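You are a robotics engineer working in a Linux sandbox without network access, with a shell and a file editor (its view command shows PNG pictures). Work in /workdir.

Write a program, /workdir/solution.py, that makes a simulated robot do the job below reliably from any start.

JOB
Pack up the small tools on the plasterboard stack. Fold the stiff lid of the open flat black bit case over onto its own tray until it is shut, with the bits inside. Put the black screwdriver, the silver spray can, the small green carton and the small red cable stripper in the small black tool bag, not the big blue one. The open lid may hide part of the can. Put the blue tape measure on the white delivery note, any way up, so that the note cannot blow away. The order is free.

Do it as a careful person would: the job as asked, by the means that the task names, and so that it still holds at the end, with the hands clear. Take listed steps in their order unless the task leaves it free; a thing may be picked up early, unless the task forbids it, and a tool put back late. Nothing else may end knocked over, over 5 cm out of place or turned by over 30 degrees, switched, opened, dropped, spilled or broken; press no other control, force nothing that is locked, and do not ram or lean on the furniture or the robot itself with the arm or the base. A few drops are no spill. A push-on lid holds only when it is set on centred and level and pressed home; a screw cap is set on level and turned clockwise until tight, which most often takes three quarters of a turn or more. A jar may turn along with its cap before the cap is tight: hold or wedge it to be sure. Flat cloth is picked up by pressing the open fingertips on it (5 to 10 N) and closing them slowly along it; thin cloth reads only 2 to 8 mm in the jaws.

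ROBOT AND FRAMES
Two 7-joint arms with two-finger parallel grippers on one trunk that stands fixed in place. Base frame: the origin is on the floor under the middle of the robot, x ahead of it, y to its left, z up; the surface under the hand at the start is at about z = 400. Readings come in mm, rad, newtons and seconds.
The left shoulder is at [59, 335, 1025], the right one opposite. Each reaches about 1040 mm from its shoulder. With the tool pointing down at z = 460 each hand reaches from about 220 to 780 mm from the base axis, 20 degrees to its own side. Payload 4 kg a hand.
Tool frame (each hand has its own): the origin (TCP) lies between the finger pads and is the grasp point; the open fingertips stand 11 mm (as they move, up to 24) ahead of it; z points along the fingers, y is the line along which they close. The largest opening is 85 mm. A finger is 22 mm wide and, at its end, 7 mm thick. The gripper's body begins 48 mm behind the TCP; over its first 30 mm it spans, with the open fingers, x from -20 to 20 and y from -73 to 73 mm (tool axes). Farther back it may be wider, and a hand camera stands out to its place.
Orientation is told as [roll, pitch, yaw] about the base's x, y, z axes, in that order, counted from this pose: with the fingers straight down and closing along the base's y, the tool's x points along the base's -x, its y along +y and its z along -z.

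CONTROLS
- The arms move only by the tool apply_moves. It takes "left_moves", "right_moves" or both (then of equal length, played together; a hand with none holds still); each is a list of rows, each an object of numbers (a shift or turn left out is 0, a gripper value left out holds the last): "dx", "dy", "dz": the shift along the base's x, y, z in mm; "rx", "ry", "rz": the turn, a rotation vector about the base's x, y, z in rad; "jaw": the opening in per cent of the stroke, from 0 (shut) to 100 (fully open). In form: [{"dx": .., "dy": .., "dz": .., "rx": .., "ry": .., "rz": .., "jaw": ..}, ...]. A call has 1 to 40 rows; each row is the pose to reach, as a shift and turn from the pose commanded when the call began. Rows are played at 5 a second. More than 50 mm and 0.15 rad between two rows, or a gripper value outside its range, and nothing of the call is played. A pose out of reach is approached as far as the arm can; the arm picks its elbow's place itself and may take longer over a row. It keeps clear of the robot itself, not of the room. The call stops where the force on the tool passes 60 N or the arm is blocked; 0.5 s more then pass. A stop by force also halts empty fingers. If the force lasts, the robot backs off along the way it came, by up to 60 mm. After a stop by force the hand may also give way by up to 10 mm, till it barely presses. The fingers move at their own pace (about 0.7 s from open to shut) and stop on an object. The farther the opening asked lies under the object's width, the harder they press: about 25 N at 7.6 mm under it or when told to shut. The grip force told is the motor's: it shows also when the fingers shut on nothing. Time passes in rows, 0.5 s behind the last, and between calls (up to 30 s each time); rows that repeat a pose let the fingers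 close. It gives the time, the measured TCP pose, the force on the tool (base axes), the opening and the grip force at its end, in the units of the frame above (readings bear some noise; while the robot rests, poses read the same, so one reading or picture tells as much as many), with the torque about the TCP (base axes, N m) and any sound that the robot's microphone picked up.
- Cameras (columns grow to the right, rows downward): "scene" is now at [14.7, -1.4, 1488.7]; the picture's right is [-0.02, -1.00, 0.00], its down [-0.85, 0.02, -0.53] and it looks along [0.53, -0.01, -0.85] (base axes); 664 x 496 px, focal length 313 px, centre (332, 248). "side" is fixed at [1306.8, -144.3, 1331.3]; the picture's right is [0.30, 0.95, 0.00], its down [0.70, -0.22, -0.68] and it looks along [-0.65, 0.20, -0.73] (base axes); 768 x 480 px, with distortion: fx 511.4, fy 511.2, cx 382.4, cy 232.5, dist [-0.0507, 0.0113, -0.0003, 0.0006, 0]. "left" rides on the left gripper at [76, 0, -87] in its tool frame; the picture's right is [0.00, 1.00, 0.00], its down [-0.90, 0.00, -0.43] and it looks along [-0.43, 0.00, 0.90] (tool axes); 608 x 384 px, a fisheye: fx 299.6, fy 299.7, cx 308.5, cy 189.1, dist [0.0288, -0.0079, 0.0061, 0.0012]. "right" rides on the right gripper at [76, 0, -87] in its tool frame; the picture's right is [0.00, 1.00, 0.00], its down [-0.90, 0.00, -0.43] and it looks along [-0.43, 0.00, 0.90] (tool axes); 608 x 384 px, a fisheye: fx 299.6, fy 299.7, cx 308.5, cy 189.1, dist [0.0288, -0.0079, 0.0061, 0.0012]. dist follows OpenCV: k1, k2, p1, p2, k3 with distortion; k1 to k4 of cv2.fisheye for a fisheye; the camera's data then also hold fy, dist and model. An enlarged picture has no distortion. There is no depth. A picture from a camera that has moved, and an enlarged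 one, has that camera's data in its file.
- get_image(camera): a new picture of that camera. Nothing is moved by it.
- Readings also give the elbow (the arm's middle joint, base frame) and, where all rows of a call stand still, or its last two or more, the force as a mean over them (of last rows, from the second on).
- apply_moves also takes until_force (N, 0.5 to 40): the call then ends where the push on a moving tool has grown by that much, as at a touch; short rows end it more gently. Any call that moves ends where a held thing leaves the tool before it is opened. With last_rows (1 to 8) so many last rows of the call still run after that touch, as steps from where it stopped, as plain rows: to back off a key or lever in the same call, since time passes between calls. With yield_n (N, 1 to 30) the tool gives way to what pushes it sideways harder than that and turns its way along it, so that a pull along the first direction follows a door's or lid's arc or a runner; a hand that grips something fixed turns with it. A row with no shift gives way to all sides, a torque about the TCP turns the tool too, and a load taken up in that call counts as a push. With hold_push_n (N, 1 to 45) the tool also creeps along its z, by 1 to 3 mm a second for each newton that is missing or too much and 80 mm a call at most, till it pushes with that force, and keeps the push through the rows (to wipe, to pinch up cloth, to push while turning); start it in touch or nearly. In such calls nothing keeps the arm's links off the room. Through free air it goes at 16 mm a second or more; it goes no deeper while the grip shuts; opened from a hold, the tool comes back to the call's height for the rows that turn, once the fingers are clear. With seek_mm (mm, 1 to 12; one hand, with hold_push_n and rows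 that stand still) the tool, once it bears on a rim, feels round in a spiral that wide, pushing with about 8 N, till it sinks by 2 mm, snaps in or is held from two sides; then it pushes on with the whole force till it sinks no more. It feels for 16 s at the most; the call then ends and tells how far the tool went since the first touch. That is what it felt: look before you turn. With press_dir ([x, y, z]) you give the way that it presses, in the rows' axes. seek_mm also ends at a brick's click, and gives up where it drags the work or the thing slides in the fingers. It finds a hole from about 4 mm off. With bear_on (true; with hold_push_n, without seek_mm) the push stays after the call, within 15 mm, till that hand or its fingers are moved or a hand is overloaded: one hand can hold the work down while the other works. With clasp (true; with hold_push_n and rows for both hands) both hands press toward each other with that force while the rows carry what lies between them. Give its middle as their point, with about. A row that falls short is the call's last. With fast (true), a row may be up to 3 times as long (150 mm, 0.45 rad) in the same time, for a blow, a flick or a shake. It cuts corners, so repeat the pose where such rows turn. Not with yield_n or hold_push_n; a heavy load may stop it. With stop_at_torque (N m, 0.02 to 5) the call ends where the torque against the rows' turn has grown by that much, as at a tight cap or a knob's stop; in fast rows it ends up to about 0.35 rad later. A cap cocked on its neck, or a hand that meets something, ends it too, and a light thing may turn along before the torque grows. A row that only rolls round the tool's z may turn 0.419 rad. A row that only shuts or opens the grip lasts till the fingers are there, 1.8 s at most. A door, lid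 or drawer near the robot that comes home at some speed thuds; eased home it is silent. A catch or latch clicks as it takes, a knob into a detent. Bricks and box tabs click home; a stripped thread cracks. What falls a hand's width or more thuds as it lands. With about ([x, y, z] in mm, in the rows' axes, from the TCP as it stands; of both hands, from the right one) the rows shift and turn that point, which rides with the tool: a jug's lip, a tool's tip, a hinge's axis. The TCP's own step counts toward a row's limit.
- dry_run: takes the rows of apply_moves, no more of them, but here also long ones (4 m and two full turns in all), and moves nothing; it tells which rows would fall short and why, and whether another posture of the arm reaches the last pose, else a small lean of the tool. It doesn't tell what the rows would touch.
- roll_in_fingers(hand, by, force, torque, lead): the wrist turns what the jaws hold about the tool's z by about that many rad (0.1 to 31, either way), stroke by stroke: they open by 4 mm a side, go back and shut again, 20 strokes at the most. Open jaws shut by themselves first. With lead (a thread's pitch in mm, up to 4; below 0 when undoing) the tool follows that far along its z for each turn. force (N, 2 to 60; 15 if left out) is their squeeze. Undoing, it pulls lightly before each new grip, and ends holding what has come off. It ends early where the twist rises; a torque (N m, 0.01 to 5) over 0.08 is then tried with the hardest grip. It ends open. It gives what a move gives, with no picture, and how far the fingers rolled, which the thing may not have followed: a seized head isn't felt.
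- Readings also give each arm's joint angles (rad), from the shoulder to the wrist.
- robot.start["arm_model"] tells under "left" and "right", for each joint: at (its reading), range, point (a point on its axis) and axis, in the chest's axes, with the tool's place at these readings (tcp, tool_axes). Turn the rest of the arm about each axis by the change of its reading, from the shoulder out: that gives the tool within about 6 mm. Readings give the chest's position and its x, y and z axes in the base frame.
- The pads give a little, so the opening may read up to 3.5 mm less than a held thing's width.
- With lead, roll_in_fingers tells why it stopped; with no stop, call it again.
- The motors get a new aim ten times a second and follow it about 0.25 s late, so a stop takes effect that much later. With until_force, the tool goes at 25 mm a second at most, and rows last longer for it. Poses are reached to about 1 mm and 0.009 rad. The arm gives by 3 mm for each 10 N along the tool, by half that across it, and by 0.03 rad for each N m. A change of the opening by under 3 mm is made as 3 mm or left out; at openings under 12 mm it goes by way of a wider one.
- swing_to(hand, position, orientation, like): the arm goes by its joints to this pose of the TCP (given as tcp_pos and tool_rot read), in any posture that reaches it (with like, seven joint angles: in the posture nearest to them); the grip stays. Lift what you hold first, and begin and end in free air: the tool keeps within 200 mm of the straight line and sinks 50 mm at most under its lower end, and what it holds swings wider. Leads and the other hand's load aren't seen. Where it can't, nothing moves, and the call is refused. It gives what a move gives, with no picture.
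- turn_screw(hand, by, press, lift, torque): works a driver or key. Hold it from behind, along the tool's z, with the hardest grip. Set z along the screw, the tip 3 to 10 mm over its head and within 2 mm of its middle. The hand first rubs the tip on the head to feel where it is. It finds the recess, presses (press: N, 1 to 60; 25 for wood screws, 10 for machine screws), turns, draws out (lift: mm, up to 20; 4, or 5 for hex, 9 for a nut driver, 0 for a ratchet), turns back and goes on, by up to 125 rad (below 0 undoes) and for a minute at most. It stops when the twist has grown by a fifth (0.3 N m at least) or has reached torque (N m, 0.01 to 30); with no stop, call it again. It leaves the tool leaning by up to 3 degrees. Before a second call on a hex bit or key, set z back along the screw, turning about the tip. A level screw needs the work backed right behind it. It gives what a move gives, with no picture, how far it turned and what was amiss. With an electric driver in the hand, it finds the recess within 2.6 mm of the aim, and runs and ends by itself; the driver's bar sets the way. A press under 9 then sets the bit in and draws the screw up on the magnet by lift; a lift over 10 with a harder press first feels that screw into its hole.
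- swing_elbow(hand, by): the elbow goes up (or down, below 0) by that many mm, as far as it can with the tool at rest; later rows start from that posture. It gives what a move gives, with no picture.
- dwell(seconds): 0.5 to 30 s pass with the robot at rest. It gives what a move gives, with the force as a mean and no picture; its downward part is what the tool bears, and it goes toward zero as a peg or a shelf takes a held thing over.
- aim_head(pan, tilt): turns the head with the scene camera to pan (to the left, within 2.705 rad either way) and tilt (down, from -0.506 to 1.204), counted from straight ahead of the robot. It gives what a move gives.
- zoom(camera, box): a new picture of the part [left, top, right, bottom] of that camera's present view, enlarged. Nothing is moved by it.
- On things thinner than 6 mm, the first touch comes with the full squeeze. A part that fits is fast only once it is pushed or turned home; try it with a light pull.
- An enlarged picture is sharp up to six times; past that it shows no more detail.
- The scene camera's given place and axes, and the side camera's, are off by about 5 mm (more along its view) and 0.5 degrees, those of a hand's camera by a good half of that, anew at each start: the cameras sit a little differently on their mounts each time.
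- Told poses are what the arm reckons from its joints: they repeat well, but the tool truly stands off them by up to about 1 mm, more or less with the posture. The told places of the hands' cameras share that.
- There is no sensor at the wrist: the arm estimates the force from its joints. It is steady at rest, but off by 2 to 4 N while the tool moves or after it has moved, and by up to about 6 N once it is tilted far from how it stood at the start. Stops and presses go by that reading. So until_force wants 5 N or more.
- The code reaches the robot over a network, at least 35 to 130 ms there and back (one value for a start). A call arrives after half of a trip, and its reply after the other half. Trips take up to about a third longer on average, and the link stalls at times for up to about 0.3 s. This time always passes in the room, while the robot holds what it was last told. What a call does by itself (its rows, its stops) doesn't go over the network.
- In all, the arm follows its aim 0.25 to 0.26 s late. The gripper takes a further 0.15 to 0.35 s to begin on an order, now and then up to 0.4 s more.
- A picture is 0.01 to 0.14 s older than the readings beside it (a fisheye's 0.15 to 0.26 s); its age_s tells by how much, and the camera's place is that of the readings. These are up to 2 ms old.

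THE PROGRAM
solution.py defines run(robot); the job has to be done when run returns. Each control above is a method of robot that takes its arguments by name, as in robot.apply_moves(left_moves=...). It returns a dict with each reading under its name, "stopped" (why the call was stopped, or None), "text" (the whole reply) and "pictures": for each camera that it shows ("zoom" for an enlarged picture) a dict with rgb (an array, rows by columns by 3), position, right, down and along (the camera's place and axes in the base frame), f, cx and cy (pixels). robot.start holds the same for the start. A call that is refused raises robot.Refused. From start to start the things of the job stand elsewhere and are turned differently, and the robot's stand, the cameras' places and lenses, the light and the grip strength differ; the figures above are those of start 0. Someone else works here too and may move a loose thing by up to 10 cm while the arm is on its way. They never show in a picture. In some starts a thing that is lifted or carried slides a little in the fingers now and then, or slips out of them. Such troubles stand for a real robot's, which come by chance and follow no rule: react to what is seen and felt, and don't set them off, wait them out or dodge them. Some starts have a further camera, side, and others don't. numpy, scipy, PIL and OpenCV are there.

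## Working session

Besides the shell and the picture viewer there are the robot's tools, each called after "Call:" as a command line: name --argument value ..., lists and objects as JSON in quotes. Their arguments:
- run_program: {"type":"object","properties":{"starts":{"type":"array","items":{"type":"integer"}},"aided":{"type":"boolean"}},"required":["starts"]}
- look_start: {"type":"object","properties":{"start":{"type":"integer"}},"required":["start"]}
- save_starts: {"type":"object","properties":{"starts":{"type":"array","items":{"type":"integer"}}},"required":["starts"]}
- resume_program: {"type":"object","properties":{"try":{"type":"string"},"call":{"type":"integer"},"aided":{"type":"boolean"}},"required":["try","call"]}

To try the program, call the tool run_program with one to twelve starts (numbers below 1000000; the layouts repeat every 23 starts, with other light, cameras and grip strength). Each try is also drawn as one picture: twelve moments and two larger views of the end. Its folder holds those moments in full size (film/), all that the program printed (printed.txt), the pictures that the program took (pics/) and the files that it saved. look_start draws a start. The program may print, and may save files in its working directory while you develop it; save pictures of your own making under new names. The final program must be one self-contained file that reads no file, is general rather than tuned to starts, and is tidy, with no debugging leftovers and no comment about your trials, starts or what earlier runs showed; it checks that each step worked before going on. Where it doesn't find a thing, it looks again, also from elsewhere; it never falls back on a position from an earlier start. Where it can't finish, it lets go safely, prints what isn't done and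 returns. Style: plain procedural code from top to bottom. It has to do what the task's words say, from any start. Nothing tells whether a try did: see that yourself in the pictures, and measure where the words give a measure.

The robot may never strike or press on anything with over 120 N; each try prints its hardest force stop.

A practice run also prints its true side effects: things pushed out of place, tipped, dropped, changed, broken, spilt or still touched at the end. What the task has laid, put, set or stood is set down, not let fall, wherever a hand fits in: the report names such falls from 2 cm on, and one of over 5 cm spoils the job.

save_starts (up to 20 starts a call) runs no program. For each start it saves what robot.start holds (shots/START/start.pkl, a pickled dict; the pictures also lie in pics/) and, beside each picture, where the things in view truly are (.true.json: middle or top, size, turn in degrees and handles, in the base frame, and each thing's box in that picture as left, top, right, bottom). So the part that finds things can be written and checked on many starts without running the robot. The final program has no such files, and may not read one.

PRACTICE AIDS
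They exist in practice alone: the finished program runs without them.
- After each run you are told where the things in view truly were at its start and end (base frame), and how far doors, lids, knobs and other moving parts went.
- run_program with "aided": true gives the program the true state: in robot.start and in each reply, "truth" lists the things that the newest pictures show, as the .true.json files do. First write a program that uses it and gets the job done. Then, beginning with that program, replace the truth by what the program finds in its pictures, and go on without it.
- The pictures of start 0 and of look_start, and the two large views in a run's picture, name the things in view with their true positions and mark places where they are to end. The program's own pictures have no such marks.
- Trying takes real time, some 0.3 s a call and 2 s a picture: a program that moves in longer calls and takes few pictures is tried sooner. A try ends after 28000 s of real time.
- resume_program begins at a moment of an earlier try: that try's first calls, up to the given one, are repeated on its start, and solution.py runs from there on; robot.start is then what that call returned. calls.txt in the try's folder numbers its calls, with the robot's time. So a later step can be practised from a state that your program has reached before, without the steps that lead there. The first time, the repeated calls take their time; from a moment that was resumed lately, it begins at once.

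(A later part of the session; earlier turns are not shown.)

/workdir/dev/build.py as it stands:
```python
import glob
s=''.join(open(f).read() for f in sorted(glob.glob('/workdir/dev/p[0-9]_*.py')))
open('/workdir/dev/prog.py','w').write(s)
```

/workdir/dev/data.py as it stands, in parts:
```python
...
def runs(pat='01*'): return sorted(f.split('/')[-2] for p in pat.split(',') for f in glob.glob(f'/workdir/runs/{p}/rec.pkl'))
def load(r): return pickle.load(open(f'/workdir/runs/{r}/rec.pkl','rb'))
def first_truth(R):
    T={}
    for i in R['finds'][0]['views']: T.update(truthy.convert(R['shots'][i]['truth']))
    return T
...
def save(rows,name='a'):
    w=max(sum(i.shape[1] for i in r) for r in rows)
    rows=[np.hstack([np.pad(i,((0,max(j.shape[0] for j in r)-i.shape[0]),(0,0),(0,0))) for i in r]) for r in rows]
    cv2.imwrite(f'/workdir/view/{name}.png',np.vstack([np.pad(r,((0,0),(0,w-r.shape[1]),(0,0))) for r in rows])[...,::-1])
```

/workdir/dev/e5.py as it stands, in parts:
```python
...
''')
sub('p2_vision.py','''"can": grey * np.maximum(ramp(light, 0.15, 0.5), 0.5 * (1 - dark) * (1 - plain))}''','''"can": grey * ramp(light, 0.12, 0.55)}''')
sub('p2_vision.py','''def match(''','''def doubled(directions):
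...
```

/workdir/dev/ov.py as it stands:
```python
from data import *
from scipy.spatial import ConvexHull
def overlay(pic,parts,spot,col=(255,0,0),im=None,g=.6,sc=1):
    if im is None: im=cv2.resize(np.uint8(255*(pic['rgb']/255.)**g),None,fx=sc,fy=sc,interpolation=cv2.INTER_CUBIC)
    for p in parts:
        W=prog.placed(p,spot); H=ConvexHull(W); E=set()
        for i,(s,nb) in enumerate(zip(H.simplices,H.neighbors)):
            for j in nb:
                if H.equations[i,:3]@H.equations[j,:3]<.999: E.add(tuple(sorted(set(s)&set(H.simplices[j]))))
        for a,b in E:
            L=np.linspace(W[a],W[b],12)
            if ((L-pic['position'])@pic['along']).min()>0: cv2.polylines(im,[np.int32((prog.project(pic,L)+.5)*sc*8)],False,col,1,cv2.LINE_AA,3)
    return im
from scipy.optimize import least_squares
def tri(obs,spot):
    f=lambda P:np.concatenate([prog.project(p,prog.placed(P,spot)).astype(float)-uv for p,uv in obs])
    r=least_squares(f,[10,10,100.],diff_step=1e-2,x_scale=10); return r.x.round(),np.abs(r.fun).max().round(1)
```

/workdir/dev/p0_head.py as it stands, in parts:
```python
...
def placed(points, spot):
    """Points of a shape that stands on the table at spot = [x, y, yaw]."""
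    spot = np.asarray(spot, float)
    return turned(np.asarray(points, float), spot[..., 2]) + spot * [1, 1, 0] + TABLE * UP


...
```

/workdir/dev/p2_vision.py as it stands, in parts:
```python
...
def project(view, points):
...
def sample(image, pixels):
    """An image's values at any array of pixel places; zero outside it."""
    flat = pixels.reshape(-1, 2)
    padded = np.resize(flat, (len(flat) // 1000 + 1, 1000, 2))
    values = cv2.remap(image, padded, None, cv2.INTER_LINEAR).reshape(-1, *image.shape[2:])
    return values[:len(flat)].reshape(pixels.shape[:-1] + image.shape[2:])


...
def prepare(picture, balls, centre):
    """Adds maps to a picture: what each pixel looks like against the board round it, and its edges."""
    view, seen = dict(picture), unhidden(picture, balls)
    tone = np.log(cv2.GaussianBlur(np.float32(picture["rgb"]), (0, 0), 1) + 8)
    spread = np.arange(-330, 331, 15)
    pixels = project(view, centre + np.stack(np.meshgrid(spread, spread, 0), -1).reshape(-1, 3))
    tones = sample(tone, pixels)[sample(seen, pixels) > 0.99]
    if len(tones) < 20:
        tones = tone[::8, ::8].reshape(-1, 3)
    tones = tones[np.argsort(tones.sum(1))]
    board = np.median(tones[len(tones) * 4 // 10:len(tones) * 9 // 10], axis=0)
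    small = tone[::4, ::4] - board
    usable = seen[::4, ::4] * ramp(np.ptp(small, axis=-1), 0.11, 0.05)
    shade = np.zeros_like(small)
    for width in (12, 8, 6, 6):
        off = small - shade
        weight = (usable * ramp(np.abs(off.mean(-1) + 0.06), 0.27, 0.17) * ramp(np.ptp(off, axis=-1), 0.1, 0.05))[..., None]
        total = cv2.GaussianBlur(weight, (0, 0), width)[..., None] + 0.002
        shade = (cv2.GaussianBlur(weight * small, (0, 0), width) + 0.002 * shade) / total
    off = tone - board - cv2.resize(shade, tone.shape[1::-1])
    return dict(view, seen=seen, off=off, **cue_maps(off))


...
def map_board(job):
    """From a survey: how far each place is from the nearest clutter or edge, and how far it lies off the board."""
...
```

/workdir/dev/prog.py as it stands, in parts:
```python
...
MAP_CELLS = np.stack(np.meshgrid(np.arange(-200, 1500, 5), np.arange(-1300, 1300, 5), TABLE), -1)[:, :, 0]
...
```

```bash
cd /workdir/dev; cat p4_task.py; cat wrap.py; cat ev.py; cat c4.py; cat ../solution.py
```

```text
# ---------------------------------------------------------------- the lid

def fold_lid(job):
    """Takes the lid by its edge, turns it past half way and lets it go. Tells whether a hand came to it."""
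    plan = reach_for(job, "case", choose_fold)
    if plan is None:
        return False
    hand, path = plan["hand"], plan["path"]
    if move(job, hand, path[0], step=5, until_force=8):
        set_jaws(job, hand, 0)
        if opening_now(job, hand) > 1.5:
            play(job, hand, path[1:], until_force=30)
        set_jaws(job, hand, 34)
    now = pose_now(job, hand)
    clear = shifted(now, -55 * axes_of(now)[:, 2])
    move(job, hand, clear, np.r_[clear[:2], max(clear[2], TABLE + 220), path[0, 3:]], step=25)
    check_on(job, hand, "case")
    return True


def press_lid(job):
    """Pushes the lid down and presses it, harder if need be. Tells whether its catch was heard."""
    plan = reach_for(job, "case", choose_push)
    if plan is None:
        return False
    hand, path = plan["hand"], plan["path"]
    if move(job, hand, path[0], step=5, until_force=8) and play(job, hand, path[1:], until_force=30):
        for force in (20, 30, 40):
            if "click" not in job["heard"]:
                move(job, hand, shifted(path[-1], -34 * UP), step=2.5, until_force=force)
    move(job, hand, np.r_[pose_now(job, hand)[:2], TABLE + 200, path[-1, 3:]])
    check_on(job, hand, "case")
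    return "click" in job["heard"]


def shut_case(job):
    """Folds the lid over and presses it home; it counts as shut once it has clicked and is seen to lie flat."""
    clicked = False
    for _ in range(7):
        if not locate(job, "case"):
            return False
        angle = LID_ANGLES[job["things"]["case"]["rest"]]
        if clicked and angle == 0:
            return True
        if angle < 60 or not fold_lid(job):
            clicked = press_lid(job)
    return False


# ---------------------------------------------------------------- taking and setting down

def holding(job):
    """Whether the jaws are still kept apart by the load."""
    load = job["load"]
    return opening_now(job, load["hand"]) > size_of(load["thing"])[1] - SQUEEZE + 1.5 and "left the" not in job["heard"]


def drag_clear(job, name):
    """Draws a thing out of a corner where the jaws have no room, with the fingertips pressed on its top."""
    plan = reach_for(job, name, choose_drag)
    if plan is None:
        forget(job, name)
        return
    hand, path = plan["hand"], plan["path"]
    if not move(job, hand, shifted(path[0], -12 * UP), step=3, until_force=6):
        play(job, hand, path[1:] + pose_now(job, hand) - path[0], hold_push_n=7, press_dir=[0, 0, -1])
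    move(job, hand, shifted(pose_now(job, hand), 25 * UP), shifted(path[-1], 170 * UP))
    check_on(job, hand, name)


def take(job, name):
    """Picks a thing up and keeps the plan for it as the job's load. Tells whether it is in the hand."""
    plan = reach_for(job, name, choose_plan)
    if plan is None:
        drag_clear(job, name)
        return False
    hand, grasp, thing = plan["hand"], plan["grasp"], job["things"][name]
    width = size_of(thing)[1]
    move(job, hand, grasp, step=5, until_force=8)
    if np.linalg.norm(pose_now(job, hand)[:3] - grasp[:3]) < 7:
        set_jaws(job, hand, width - SQUEEZE)
        if -7 < opening_now(job, hand) - width < 14 and job["read"][hand + "_gripper_force"] > 5:
            job["load"] = dict(plan, thing=job["things"].pop(name), balls=load_balls(thing, plan["hold"]))
            if move(job, hand, *way_out(job, thing, plan["hold"], grasp), step=12) and holding(job):
                return True
            job["things"][name] = thing
            if holding(job):
                move(job, hand, grasp, step=5, until_force=8)
            let_go(job)
            return False
    job["missed"].append(grasp)
    set_jaws(job, hand, open_for(thing))
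    move(job, hand, shifted(grasp, 100 * UP))
    return False


def let_go(job):
    """Opens the hand a little and draws it straight up, clear of what is round it."""
    load, job["load"] = job["load"], None
    hand = load["hand"]
    set_jaws(job, hand, max(opening_now(job, hand), size_of(load["thing"])[1] - 2) + 14)
    now = pose_now(job, hand)
    rise = rise_needed(now, hand_balls(85), prisms(job), 25)
    move(job, hand, shifted(now, 30 * UP), shifted(now, max(rise, 100) * UP), step=30)
    set_jaws(job, hand, 85)


def carry_over(job, goal):
    """Carries the load, low over the table, to above the first of its goal poses that the arm reaches."""
    load = job["load"]
    hand = load["hand"]
    for pose in goal:
        way = route(job, hand, pose_now(job, hand), pose, carrying_balls(load["thing"], load["hold"]), 25)
        if in_reach(job, hand, np.vstack([way, line_through([way[-1], pose])])):
            return pose if play(job, hand, way) and holding(job) else None
    return None


def touch_down(job, pose):
    """Feels its way over a pose and down. Gives how far above the pose the load came to bear; infinite if it did not."""
    hand = job["load"]["hand"]
    now = pose_now(job, hand)
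    if not move(job, hand, np.r_[pose[:2], now[2], pose[3:]], shifted(pose, min(now[2] - pose[2], 65) * UP),
                step=5, until_force=8):
        now = pose_now(job, hand)
        return now[2] - pose[2] if np.linalg.norm(now[:2] - pose[:2]) < 6 else np.inf
    if move(job, hand, shifted(pose, -14 * UP), step=3, until_force=6) or not holding(job):
        return np.inf
    return pose_now(job, hand)[2] - pose[2]


def put_on_table(job):
    """Sets the load on the note or on its relay spot, and sees where it has come to rest."""
    load = job["load"]
    hand, thing = load["hand"], load["thing"]
    pose = carry_over(job, goal_poses(job, thing, load))
    if pose is None:
        return False
    move(job, hand, shifted(pose, min(pose_now(job, hand)[2] - pose[2], 45) * UP), step=30)
    if touch_down(job, pose) > 45 or not holding(job):
        return False
    hold = load["hold"]
    yaw = pose[3] - hold[3]
    job["things"][thing["name"]] = dict(thing, spot=np.r_[(pose[:3] - turned(hold[:3], yaw))[:2], yaw])
    let_go(job)
    look_again(job, hand, thing["name"])
    return True


def put_in_bag(job):
    """Sets the load down in the bag, on the lowest of the places that it feels."""
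    load = job["load"]
    hand, thing = load["hand"], load["thing"]
    if carry_over(job, goal_poses(job, thing, load)) is None:
        return False
    places, felt = goal_poses(job, thing, load), []
    for pose in places:
        over = np.r_[pose[:2], pose_now(job, hand)[2], pose[3:]]
        reachable = in_reach(job, hand, line_through([pose_now(job, hand), over, shifted(pose, 15 * UP)]))
        felt.append(touch_down(job, pose) if reachable else np.inf)
        if not holding(job):
            return False
        if felt[-1] < (40 if thing["name"] in BAG_ENDS else 22) or len(felt) == len(places) and felt[-1] < min(felt) + 5:
            break
        if reachable:
            move(job, hand, shifted(pose_now(job, hand), 35 * UP))
    else:
        felt.append(touch_down(job, places[np.argmin(felt)]) if places else np.inf)
    if felt[-1] > 72 or not holding(job):
        return False
    bag = job["things"]["bag"]["spot"]
    tops = turned(balls_at(pose_now(job, hand), load["balls"]) - [*bag[:2], BAG_FLOOR], -bag[2])
    job["packed"] = np.vstack([job["packed"], tops + load["balls"][:, 3:] * UP])
    let_go(job)
    return True


def give_up_load(job):
    """After a failed delivery: lays the load back on the table if it is still held, and frees the hand."""
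    load = job["load"]
    hand, thing = load["hand"], load["thing"]
    if holding(job):
        spots, rough = free_spots(job, thing)
        cost = rough + hold_costs(job, hand, thing, load["hold"][None], spots)[:, 0]
        load["relay"] = np.vstack([spots[np.argsort(cost)[:6]], thing["spot"]])
        if put_on_table(job):
            return
    let_go(job)
    forget(job, thing["name"])


def on_note(job):
    tape, note = job["things"].get("tape"), job["things"].get("note")
    if tape is None or note is None:
        return False
    offset = turned(np.r_[tape["spot"][:2] - note["spot"][:2], 0], -note["spot"][2])
    return abs(offset[0]) < 40 and abs(offset[1]) < 22


def deliver(job, name):
    """Brings one thing to its goal, by way of the table where one hand cannot reach both."""
    goal = "note" if name == "tape" else "bag"
    for _ in range(8):
        if not (locate(job, goal) and locate(job, name)):
            return False
        if name == "tape" and on_note(job):
            return True
        if not take(job, name):
            continue
        hand = job["load"]["hand"]
        if job["load"]["relay"] is None and goal == "bag":
            if put_in_bag(job):
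                return True
        elif put_on_table(job) and name == "tape":
            look_again(job, hand, "note")
        if job["load"]:
            give_up_load(job)
            forget(job, goal)
    return name == "tape" and on_note(job)


# ---------------------------------------------------------------- the job

def run(robot):
    start = robot.start
    job = {"robot": robot, "read": dict(start), "things": {}, "views": [], "parked": set(), "load": None,
           "packed": np.zeros((0, 3)), "missed": [], "board": [], "heard": "",
           "shoulder": {hand: np.add(start["chest position"], start["arm_model"][hand]["point"][1]) for hand in HANDS},
           "centre": np.add(start["left_tcp_pos"], start["right_tcp_pos"]) * [0.5, 0.5, 0] + TABLE * UP}
    survey(job)
    for name in SEARCH:
        thing = find(job, name, job["views"])
        if thing:
            job["things"][name] = thing
            job["board"].append(thing["spot"][:2])
    done = {"case": shut_case(job)}
    for name in ("tape", "stripper", "screwdriver", "can", "carton"):
        done[name] = deliver(job, name)
    park_both(job)
    for name, complaint in TASKS.items():
        if not done[name]:
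            print("Not done:", complaint)
"dev hooks round prog: log, picture records, optional truth-backed find"
import sys, pickle, time, functools, traceback, numpy as np
sys.path.insert(0,'/workdir/dev')
import prog, truthy
np.set_printoptions(suppress=True,precision=2,linewidth=200)
def run(robot,use_truth=False,entry=None):
    logf=open('log.txt','w'); log=functools.partial(print,file=logf,flush=True)
    S=dict(truth=None,depth=0,t=0,n=0); shots=[]; finds=[]
    class Spy:
        start=robot.start; Refused=robot.Refused
        def __getattr__(s,k):
            def f(**kw):
                S['n']+=1
                try: r=getattr(robot,k)(**kw)
                except robot.Refused as e: log('   '*S['depth'],'REFUSED',k,e); raise
                S['t']=r.get('time_s',S['t'])
                if r['pictures']: S['truth']=r.get('truth')
                if k=='dry_run':
                    if 'short' in r['text']: log('   '*S['depth'],'dry:',r['text'][:170])
                elif k in('apply_moves','swing_to'):
                    h=kw.get('hand') or ('left' if 'left_moves' in kw else 'right')
                    extra=[l[:110] for l in r['text'].split('\n') if not l.startswith(('left_','right_','chest','head','time_s','left joints','right joints'))]
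                    log('   '*S['depth'],f"#{S['n']} {r['time_s']:.0f}s {k[:5]} {h} n={len(kw.get(h+'_moves',[]))}",np.round(r[h+'_tcp_pos']).tolist(),'w',r[h+'_gripper_width'],r[h+'_gripper_force'],'F',r[h+'_wrist_force'],'J',np.round(r[h+'_joint angles'],1).tolist(),*extra)
                return r
            return f
    prep=prog.prepare
    def prepare(picture,balls,centre):
        v=prep(picture,balls,centre); v['id']=len(shots); v['truth']=S['truth']
        shots.append(dict(picture=picture,balls=balls,centre=centre,truth=S['truth'],t=S['t'])); return v
    prog.prepare=prepare
    find=prog.find
    def find2(job,name,views,near=None):
        T={}
        for v in views: T.update(truthy.convert(v['truth']))
        if 'bag' in T and 'fix' not in S: S['fix']=truthy.fixtures(T['bag']['spot'])
        T.update(S.get('fix',{})); t=T.get(name)
        if t and name not in('bag','big bag','case','note','spool') and t['raw'].get('foot_top_z',[400])[0]>412: t=None
        t0=time.process_time()
        if use_truth:
            r=t and {k:t[k] for k in('name','rest','spot')}
            if r and near and name in('bag','note','carton','tape','stripper') and abs(prog.wrap(r['spot'][2]-near['spot'][2]))>np.pi/2: r['spot'][2]+=np.pi
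        else: r=find(job,name,views,near)
        finds.append(dict(name=name,views=[v['id'] for v in views],near=near,found=r,truth=t,things=dict(job['things'])))
        log('   '*S['depth'],'find',name,[v['id'] for v in views],r and (r['spot'],r['rest'],round(r.get('score',0),2)),'true',t and (t['spot'],t['rest']),f'{time.process_time()-t0:.1f}s')
        return r
    prog.find=find2
    def trace(n,show=lambda r:r):
        f=getattr(prog,n,None)
        if f is None: return
        def g(job,*a,**k):
            log('   '*S['depth'],'>',n,*[x for x in a if isinstance(x,str)]); S['depth']+=1; t0=time.process_time()
            r=f(job,*a,**k); S['depth']-=1; log('   '*S['depth'],'<',n,show(r),f'cpu {time.process_time()-t0:.1f}'); return r
        setattr(prog,n,g)
    for n in 'survey drag_clear fold_lid press_lid shut_case deliver take put_on_table put_in_bag give_up_load touch_down'.split(): trace(n)
    trace('choose_plan',lambda p:p and (p['hand'],round(float(p['cost']),1),p['hold'][:5],p['grasp'][5].round(2),None if p['relay'] is None else p['relay'][0]))
    trace('choose_path',lambda p:p and (p['hand'],round(float(p['cost']),1),p['path'][0],p['path'][-1]))
    trace('carry_over')
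    try: (entry or prog.run)(Spy())
    except Exception: log(traceback.format_exc()); raise
    finally: pickle.dump(dict(shots=shots,finds=finds),open('rec.pkl','wb'))
"ev.py survey|near names [run pattern]"
from data import *
import time,multiprocessing as mp,os
cv2.setNumThreads(1)
exec(os.environ.get('X',''),vars(prog))
SYM=dict(carton=np.pi,stripper=np.pi,tape=np.pi,note=np.pi,bag=np.pi,spool=1e-9); SYM['big bag']=np.pi
def err(t,T):
    if t is None or T is None: return None
    d=prog.turned(np.r_[t['spot'][:2]-T['spot'][:2],0],-T['spot'][2]); p=SYM.get(t['name'],2*np.pi)
    return np.r_[d[:2],np.degrees((t['spot'][2]-T['spot'][2]+p/2)%p-p/2),t['rest']-T['rest']]
def one(a):
    r,mode,names=a; R=load(r); V={}; out=[]
    def view(i):
        if i not in V: s=R['shots'][i]; V[i]=prog.prepare(s['picture'],np.vstack([s['balls'],np.linspace([0, 0, 0, 170], [0, 0, 1000, 130], 10)]),s['centre'])
        return V[i]
    hand=lambda ids:[i for i in ids if R['shots'][i]['picture'].get('model')=='fisheye']
    job=dict(centre=R['shots'][0]['centre'],things={})
    T=first_truth(R); T.update(truthy.fixtures(T['bag']['spot']))
    job['views']=[view(i) for i in hand(R['finds'][0]['views'])]; prog.map_board(job)
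    if mode=='survey':
        for n in prog.SEARCH:
            if n in names or names==['all']:
                t0=time.process_time(); t=prog.find(job,n,[view(i) for i in hand(R['finds'][0]['views'])]); out.append((r,0,n,t,err(t,T.get(n)),time.process_time()-t0))
            if n in T: job['things'][n]=T[n]
    else:
        cnt={}
        for f in R['finds'][10:]:
            n=f['name']
            if (n in names or names==['all']) and f['truth'] and (f['near'] is None)==(mode=='again'):
                cnt[n]=cnt.get(n,0)+1
                if cnt[n]>5: continue
                job['things']={k:(T[k] if k in('big bag',) else v) for k,v in f['things'].items()}; near=f['near']
                if mode=='moved':
                    g=np.random.default_rng(f['views'][0]); near=dict(near,spot=near['spot']+np.r_[g.uniform(40,100)*prog.unit(g.uniform(0,7))[:2],g.normal(0,.15)])
                if mode=='absent':
                    job['things'][n+'2']=f['truth']
                t0=time.process_time(); t=prog.find(job,n,[view(i) for i in hand(f['views'])],near); out.append((r,f['views'][0],n,t,err(t,f['truth']),time.process_time()-t0))
            if len(V)>12: V.clear()
    return out
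if __name__=='__main__':
    mode=sys.argv[1]; names=sys.argv[2].split(','); rs=runs(*sys.argv[3:])
    with mp.Pool(2) as p: O=sum(p.map(one,[(r,mode,names) for r in rs],1),[])
    pickle.dump(O,open('/tmp/ev.pkl','wb'))
    for n in prog.SEARCH:
        o=[x for x in O if x[2]==n]
        if not o: continue
        lim=[25,15,6] if n=='big bag' else [9,7,8]
        good=[x for x in o if x[4] is not None and (np.abs(x[4][:3])<lim).all() and x[4][3]==0]; bad=[x for x in o if not any(x is g for g in good)]
        if good:
            E=np.array([x[4] for x in good]); S=np.array([x[3]['score'] for x in good])
            print(f"{n:11} {len(good)}/{len(o)} mean",E[:,:3].mean(0).round(1),'sd',E[:,:3].std(0).round(1),'score',np.percentile(S,[0,10,50]),f'cpu {np.mean([x[5] for x in o]):.1f}')
        if mode=='absent': print(n,'false scores',np.sort([x[3]['score'] for x in bad if x[3]])[::-1][:8],len(o)); continue
        for x in bad[:6]: print('    ',n,x[0],x[1],None if x[4] is None else x[4].round(),x[3] and round(float(x[3]['score']),2))
from data import *
rows=[]
for r in runs(sys.argv[1]):
    R=load(r); V=[prog.prepare(s['picture'],np.vstack([s['balls'],np.linspace([0, 0, 0, 170], [0, 0, 1000, 130], 10)]),s['centre']) for s in [R['shots'][i] for i in R['finds'][0]['views']] if s['picture'].get('model')=='fisheye']
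    job=dict(views=V); prog.map_board(job)
    im=np.dstack([np.clip(job['room']*6,0,255),(job['room']>0)*160,(job['off board']==0)*200]).astype(np.uint8)
    rows.append(np.ascontiguousarray(im.transpose(1,0,2)[::-1,::-1][:,30:410]))
save([rows[i:i+4] for i in range(0,len(rows),4)])
import sys; sys.path.insert(0,'/workdir/dev')
import wrap
def run(robot): wrap.run(robot,use_truth=True)
```

```bash
cd /workdir/dev; cat data.py; cat truthy.py; python3 build.py; time python3 ev.py survey all '01[123]*'
```

```text
import glob,pickle,sys,numpy as np,cv2
sys.path.insert(0,'/workdir/dev')
import prog,truthy
np.set_printoptions(suppress=True,precision=2,linewidth=200)
def runs(pat='01*'): return sorted(f.split('/')[-2] for p in pat.split(',') for f in glob.glob(f'/workdir/runs/{p}/rec.pkl'))
def load(r): return pickle.load(open(f'/workdir/runs/{r}/rec.pkl','rb'))
def first_truth(R):
    T={}
    for i in R['finds'][0]['views']: T.update(truthy.convert(R['shots'][i]['truth']))
    return T
def patch(pic,spot,z,half=(110,70),step=1.,img=None):
    u,v=np.meshgrid(np.arange(-half[0],half[0],step),np.arange(half[1],-half[1],-step))
    P=prog.placed(np.stack([u,v,0*u+z-400],-1),spot); uv=prog.project(pic,P)
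    return cv2.remap(np.ascontiguousarray(pic['rgb'] if img is None else img),uv[...,0],uv[...,1],cv2.INTER_LINEAR)
def save(rows,name='a'):
    w=max(sum(i.shape[1] for i in r) for r in rows)
    rows=[np.hstack([np.pad(i,((0,max(j.shape[0] for j in r)-i.shape[0]),(0,0),(0,0))) for i in r]) for r in rows]
    cv2.imwrite(f'/workdir/view/{name}.png',np.vstack([np.pad(r,((0,0),(0,w-r.shape[1]),(0,0))) for r in rows])[...,::-1])
import numpy as np
NAMES={'panel pins box':'carton','cable stripper':'stripper','flat screwdriver':'screwdriver','silicone spray can':'can','tape measure':'tape','delivery note':'note','bit case lid':'case','small tool bag':'bag'}
LID=(100,112,86,65,42,20,0)
def convert(truth):
    out={}
    for t in truth or []:
        n=NAMES.get(t['name'])
        if not n: continue
        rest=0
        if n=='case':
            a=np.array(t['axis']); y=np.arctan2(a[0],-a[1]); c=np.array(t['pivot'][:2])+57*np.array([np.cos(y),np.sin(y)]); spot=[*c,y]; rest=int(np.argmin(np.abs(np.array(LID)-t['now'])))
        elif n=='note':
            c=np.array(t['own_corners']); d=c[2]-c[1]; spot=[*t['centre'][:2],np.arctan2(d[1],d[0])]
        else:
            y=np.radians(t['yaw'])-(np.pi/2 if n=='can' else 0); spot=[*(t.get('centre') or t['top'])[:2],y]
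            if n in('tape','carton') and 'foot_top_z' in t:
                h=t['foot_top_z'][1]-t['foot_top_z'][0]; rest=int(np.argmin(np.abs(np.array([67,32] if n=='tape' else [40,50,70])-h)))
        out[n]=dict(name=n,rest=rest,spot=np.array(spot,float),raw=t)
    return out
def fixtures(bag):
    "blue bag and spool from the (unmoved) black bag"
    r=bag[2]-np.radians(6); c,s=np.cos(r),np.sin(r); f=lambda x,y,a:np.array([bag[0]+c*(x-302)-s*(y-707),bag[1]+s*(x-302)+c*(y-707),a+r])
    return {'spool':dict(name='spool',rest=0,spot=f(683,451,0)),'big bag':dict(name='big bag',rest=0,spot=f(963,158,np.radians(93)))}
bag         16/16 mean [ 2.9  0.9 -1.2] sd [3.8 3.  1.2] score [0.33 0.34 0.36] cpu 1.4
big bag     15/16 mean [-2.1 -2.8 -1. ] sd [2.9 6.4 1.9] score [0.28 0.3  0.32] cpu 0.7
     big bag 011_start13 0 [ -8. -21.  -5.   0.] 0.31
spool       10/16 mean [3.2 4.7 0. ] sd [2.  1.6 0. ] score [0.17 0.19 0.24] cpu 0.2
     spool 011_start11 0 [-1. 10.  0.  0.] 0.32
     spool 011_start13 0 [ 9.  5. -0.  0.] 0.2
     spool 011_start14 0 [ 6.  8. -0.  0.] 0.25
     spool 011_start16 0 [-734.  169.   -0.    0.] 0.05
     spool 012_start13 0 [11.  4.  0.  0.] 0.18
     spool 013_start13 0 [10.  3.  0.  0.] 0.17
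case        16/16 mean [ 1.4 -1.7  0.7] sd [2.6 1.8 0.6] score [0.46 0.47 0.53] cpu 3.2
note        15/16 mean [ 3.   0.2 -0.1] sd [1.9 2.7 0.6] score [0.63 0.66 0.71] cpu 0.4
     note 011_start16 0 [0. 7. 0. 0.] 0.57
carton      13/16 mean [-0.5 -0.4  0.5] sd [3.3 3.1 0.7] score [0.49 0.51 0.57] cpu 0.4
     carton 011_start16 0 [-5. -2.  1.  1.] 0.42
     carton 012_start15 0 [-16.   2. -82.   2.] 0.38
     carton 012_start19 0 [5. 2. 1. 1.] 0.58
stripper    16/16 mean [ 1.1  1.4 -0.3] sd [2.8 1.4 1.3] score [0.45 0.5  0.57] cpu 0.2
tape        15/16 mean [-0.3  0.1 -0.8] sd [2.8 3.4 0.9] score [0.46 0.48 0.57] cpu 0.5
     tape 011_start14 0 [ 203. -381.  -20.    0.] 0.29
screwdriver 15/16 mean [1.1 1.3 0.1] sd [1.7 2.8 1. ] score [0.28 0.3  0.36] cpu 0.9
     screwdriver 011_start15 0 [3. 7. 2. 0.] 0.26
     can 011_start11 0 [ 666. -575.   37.    0.] 0.54
     can 011_start12 0 [ 694. -660. -157.    0.] 0.48
     can 011_start13 0 [ 774. -617.   40.    0.] 0.52
     can 011_start14 0 [ 621. -733.   28.    0.] 0.57
     can 011_start15 0 [-15.  -9.  11.   0.] 0.34
     can 011_start16 0 [ 804. -786.   80.    0.] 0.54
real	1m29.354s
user	2m37.561s
sys	0m2.316s
```

View /workdir/start0/pics/000_scene.png

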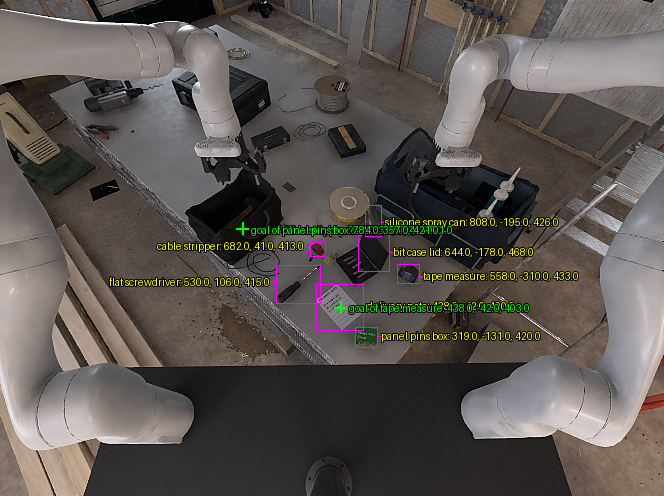

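```bash
cd /workdir/dev; cat c5.py; cat > c6.py <<'E'
from data import *
rows=[]
for r in runs(sys.argv[1]):
    R=load(r); T=first_truth(R); row=[]
    for i in R['finds'][0]['views']:
        s=R['shots'][i]; p=s['picture']
        if p.get('model')!='fisheye': continue
        uv=prog.project(p,prog.placed([0,0,26],T['can']['spot'])); x,y=uv.astype(int)
        im=np.pad(p['rgb'],((200,200),(200,200),(0,0)))[max(y+150,0):y+250,max(x+150,0):x+250]
        if im.shape[:2]!=(100,100): im=np.zeros((100,100,3),np.uint8)
        row.append(cv2.resize(im,None,fx=2.2,fy=2.2,interpolation=cv2.INTER_CUBIC))
    rows.append(row)
save(rows)
E
python3 c6.py '012*,013_start2,013_start21'
```

```text
from ov import *
import ev
r=sys.argv[1]; names=sys.argv[2].split(','); ids=[int(i) for i in sys.argv[3:]]
R=load(r); T=first_truth(R); T.update(truthy.fixtures(T['bag']['spot']))
V={i:prog.prepare(R['shots'][i]['picture'],R['shots'][i]['balls'],R['shots'][i]['centre']) for i in ids}
O=[x for x in pickle.load(open('/tmp/ev.pkl','rb')) if x[0]==r and x[2] in names and x[1] in(0,*ids)]
rows=[]
for i in ids:
    v=V[i]; im=None
    for x in O:
        if x[3] and x[1] in (0,i): im=overlay(v,prog.shape_of(x[3]),x[3]['spot'],im=im)
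    if im is None: im=overlay(v,[],0)
    rows.append([im,np.uint8(255*np.dstack([v['cues'][names[0]],v['cues'][names[-1]],v['plain']])*(.3+.7*v['seen'][...,None]))])
save(rows)
```

View /workdir/view/a.png

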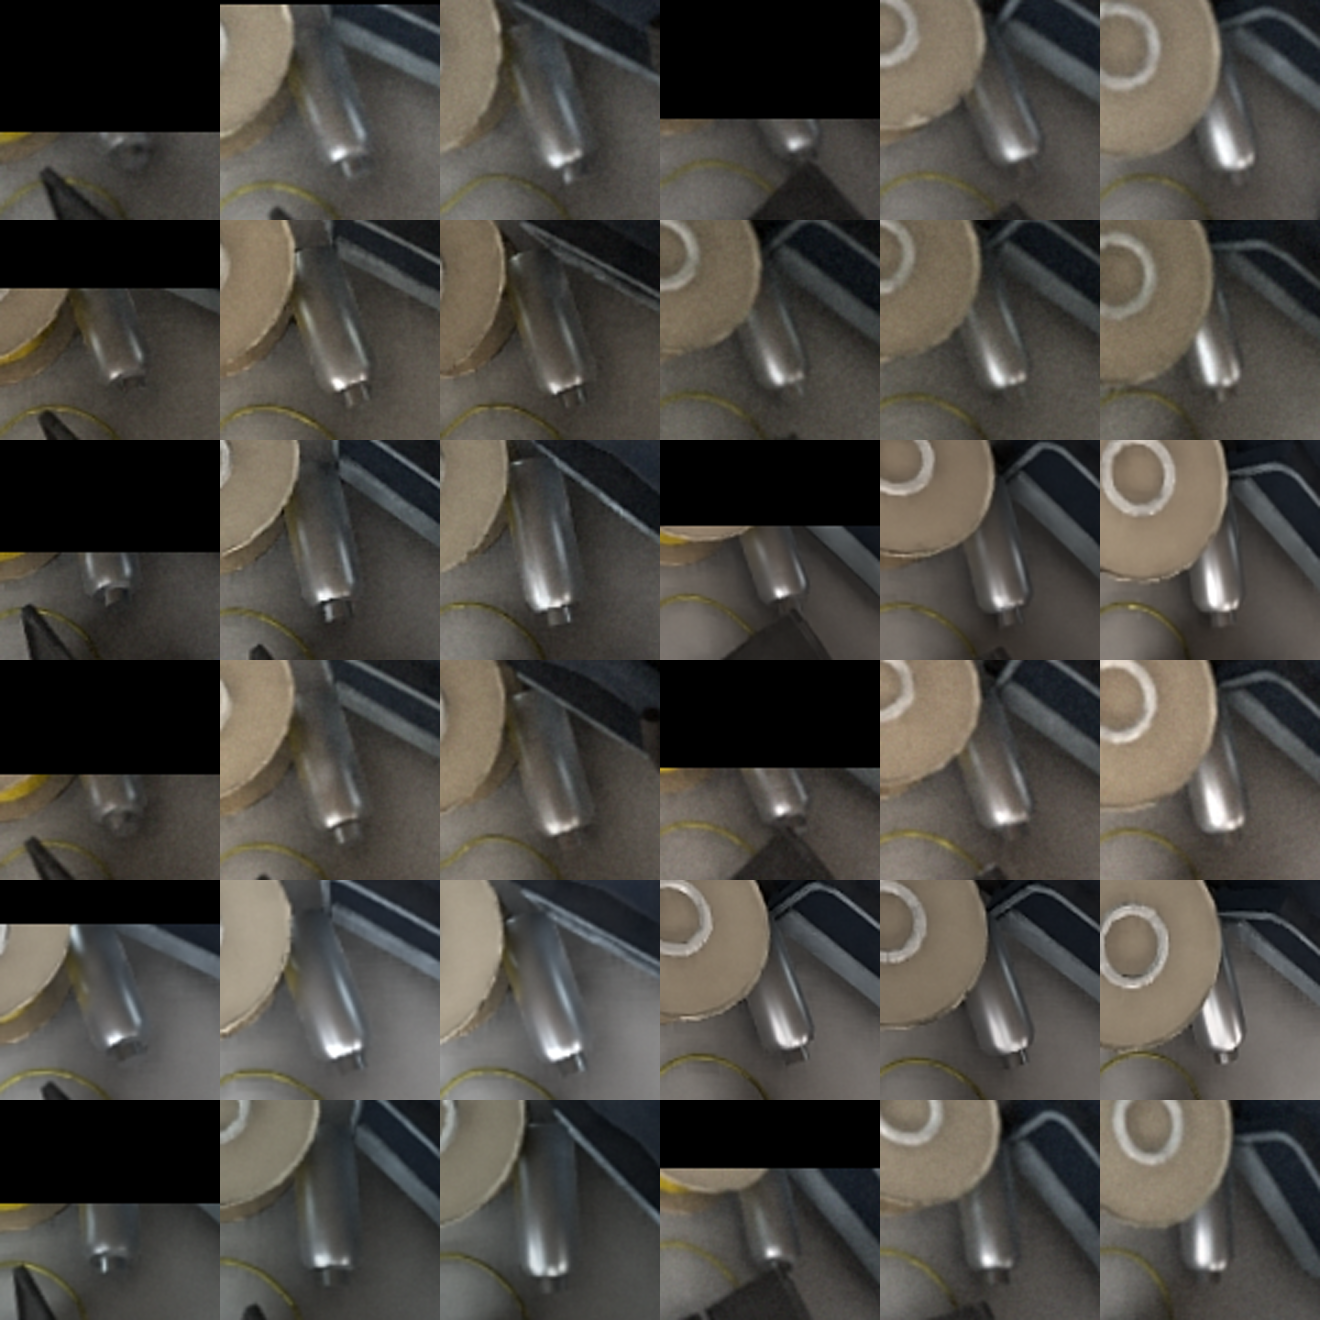

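```bash
cd /workdir/dev; cat > c7.py <<'E'
from data import *
rows=[]
O=pickle.load(open('/tmp/ev.pkl','rb'))
for r in runs(sys.argv[1]):
    R=load(r); V=[prog.prepare(s['picture'],np.vstack([s['balls'],np.linspace([0, 0, 0, 170], [0, 0, 1000, 130], 10)]),s['centre']) for s in [R['shots'][i] for i in R['finds'][0]['views']] if s['picture'].get('model')=='fisheye']
    job=dict(views=V,centre=R['shots'][0]['centre']); prog.map_board(job)
    L=np.array([prog.sample(np.dstack([v['rgb']*v['seen'][...,None],v['seen']]).astype(np.float32),prog.project(v,prog.MAP_CELLS)) for v in V]).sum(0)
    mos=np.clip(L[...,:3]/(L[...,3:]+.01)*1.3,0,255).astype(np.uint8).copy()
    im=np.dstack([np.clip(job['room']*6,0,255),(job['room']>0)*160,(job['off board']==0)*200]).astype(np.uint8)
    for x in O:
        if x[0]==r and x[2]=='can' and x[3]: cv2.circle(mos,tuple(((x[3]['spot'][:2]-prog.MAP_CELLS[0,0,:2])/5).astype(int)),8,(255,0,0),1)
    f=lambda im:np.ascontiguousarray(im.transpose(1,0,2)[::-1,::-1][:,30:430])
    rows+=[f(mos),f(im)]
save([rows[i:i+4] for i in range(0,len(rows),4)])
E
python3 c7.py '012*,013*'
```

```text
(no output)
```

View /workdir/view/a.png

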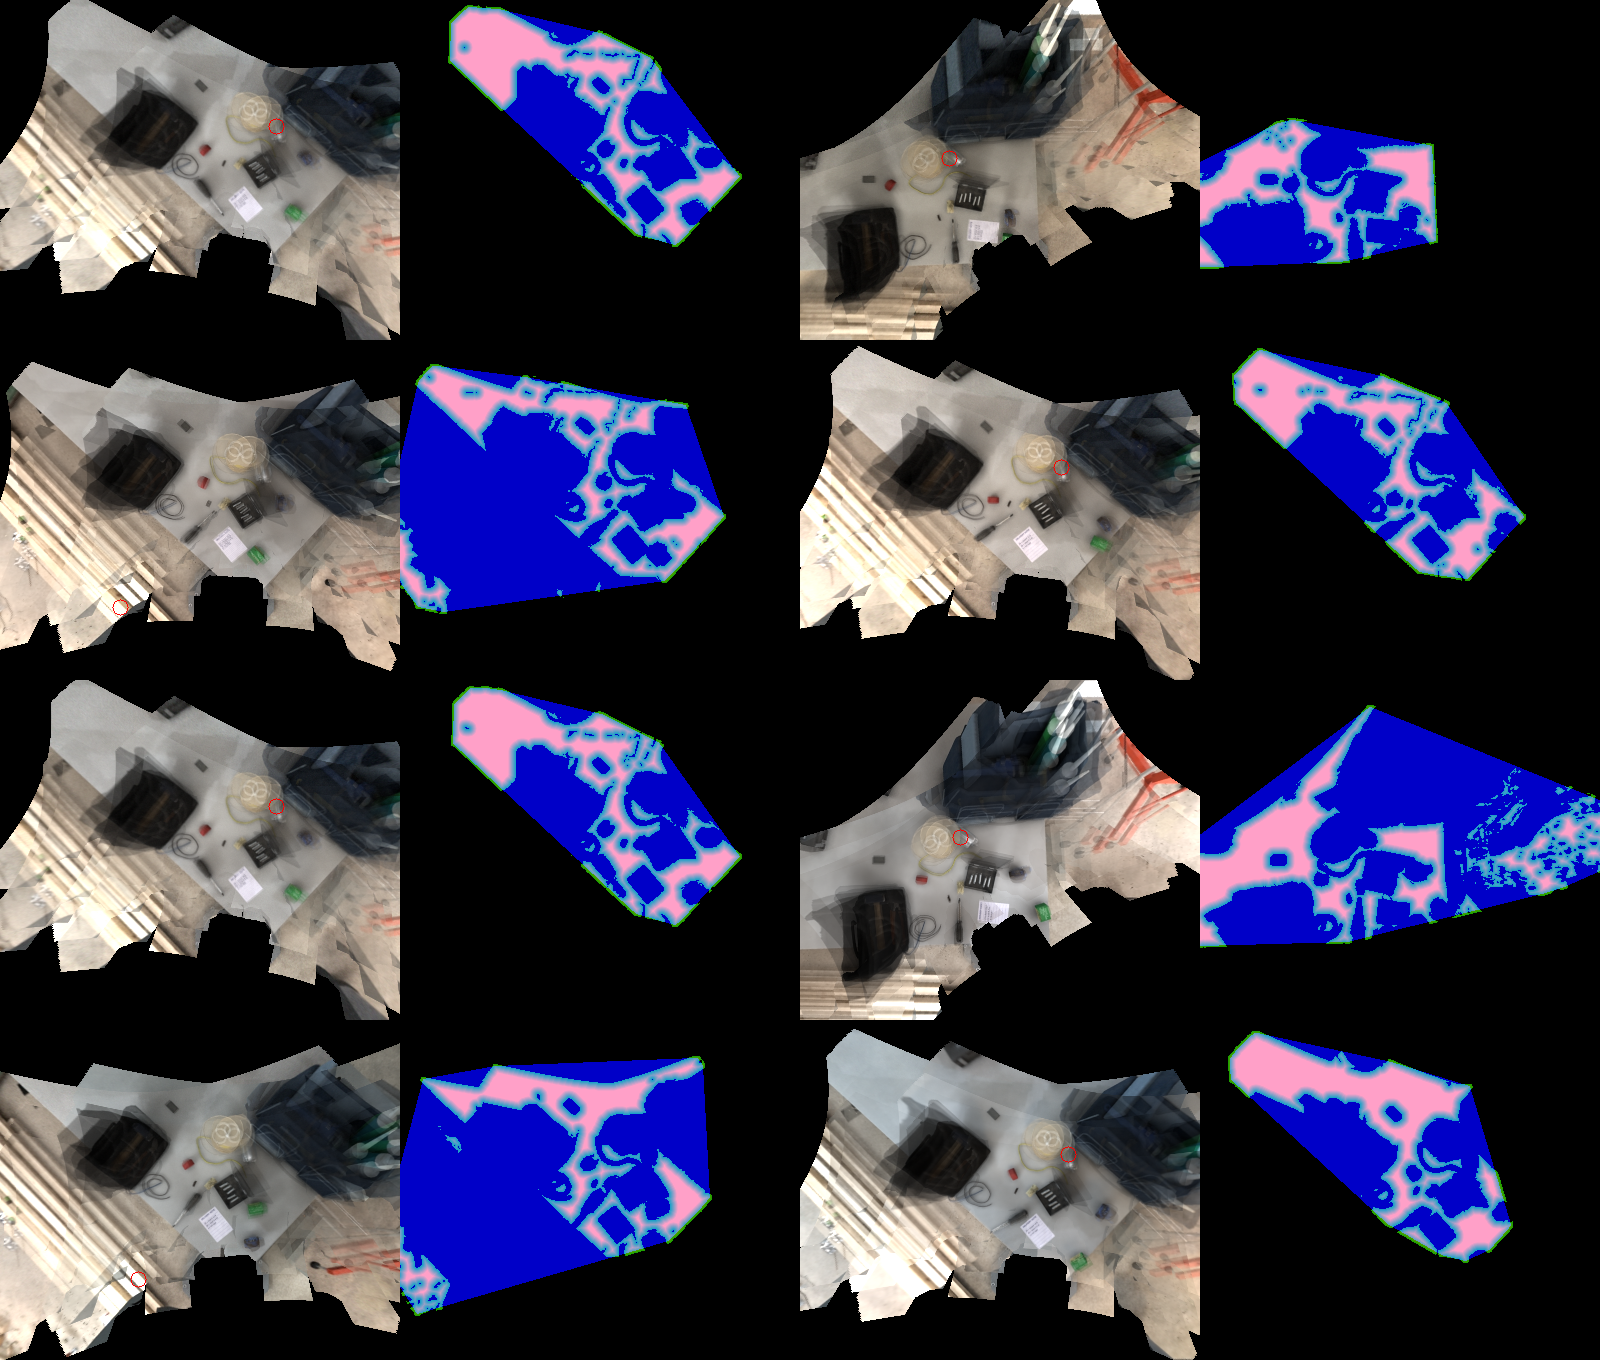

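```bash
cd /workdir/dev; cat > c8.py <<'E'
from data import *
src=open('p2_vision.py').read()
import inspect
s=inspect.getsource(prog.prepare).replace("return dict(view, seen=seen, off=off,","return dict(view, raw=tone-board, seen=seen, off=off,")
exec(s,vars(prog))
rows=[]
for r in runs(sys.argv[1]):
    R=load(r); V=[prog.prepare(s['picture'],np.vstack([s['balls'],np.linspace([0, 0, 0, 170], [0, 0, 1000, 130], 10)]),s['centre']) for s in [R['shots'][i] for i in R['finds'][0]['views']] if s['picture'].get('model')=='fisheye']
    L=np.array([prog.sample(np.dstack([v['raw']*v['seen'][...,None],v['seen']]).astype(np.float32),prog.project(v,prog.MAP_CELLS)) for v in V]).sum(0)
    raw=L[...,:3]/(L[...,3:]+.01)
    t=raw[...,0]-raw[...,2]
    im=cv2.applyColorMap(np.uint8(np.clip(t/.2*127+128,0,255)),cv2.COLORMAP_JET)[...,::-1]
    f=lambda im:np.ascontiguousarray(im.transpose(1,0,2)[::-1,::-1][:,30:430])
    rows+=[f(im)]
save([rows[i:i+4] for i in range(0,len(rows),4)])
E
python3 c8.py '011*,012*,013*'
```

```text
(no output)
```

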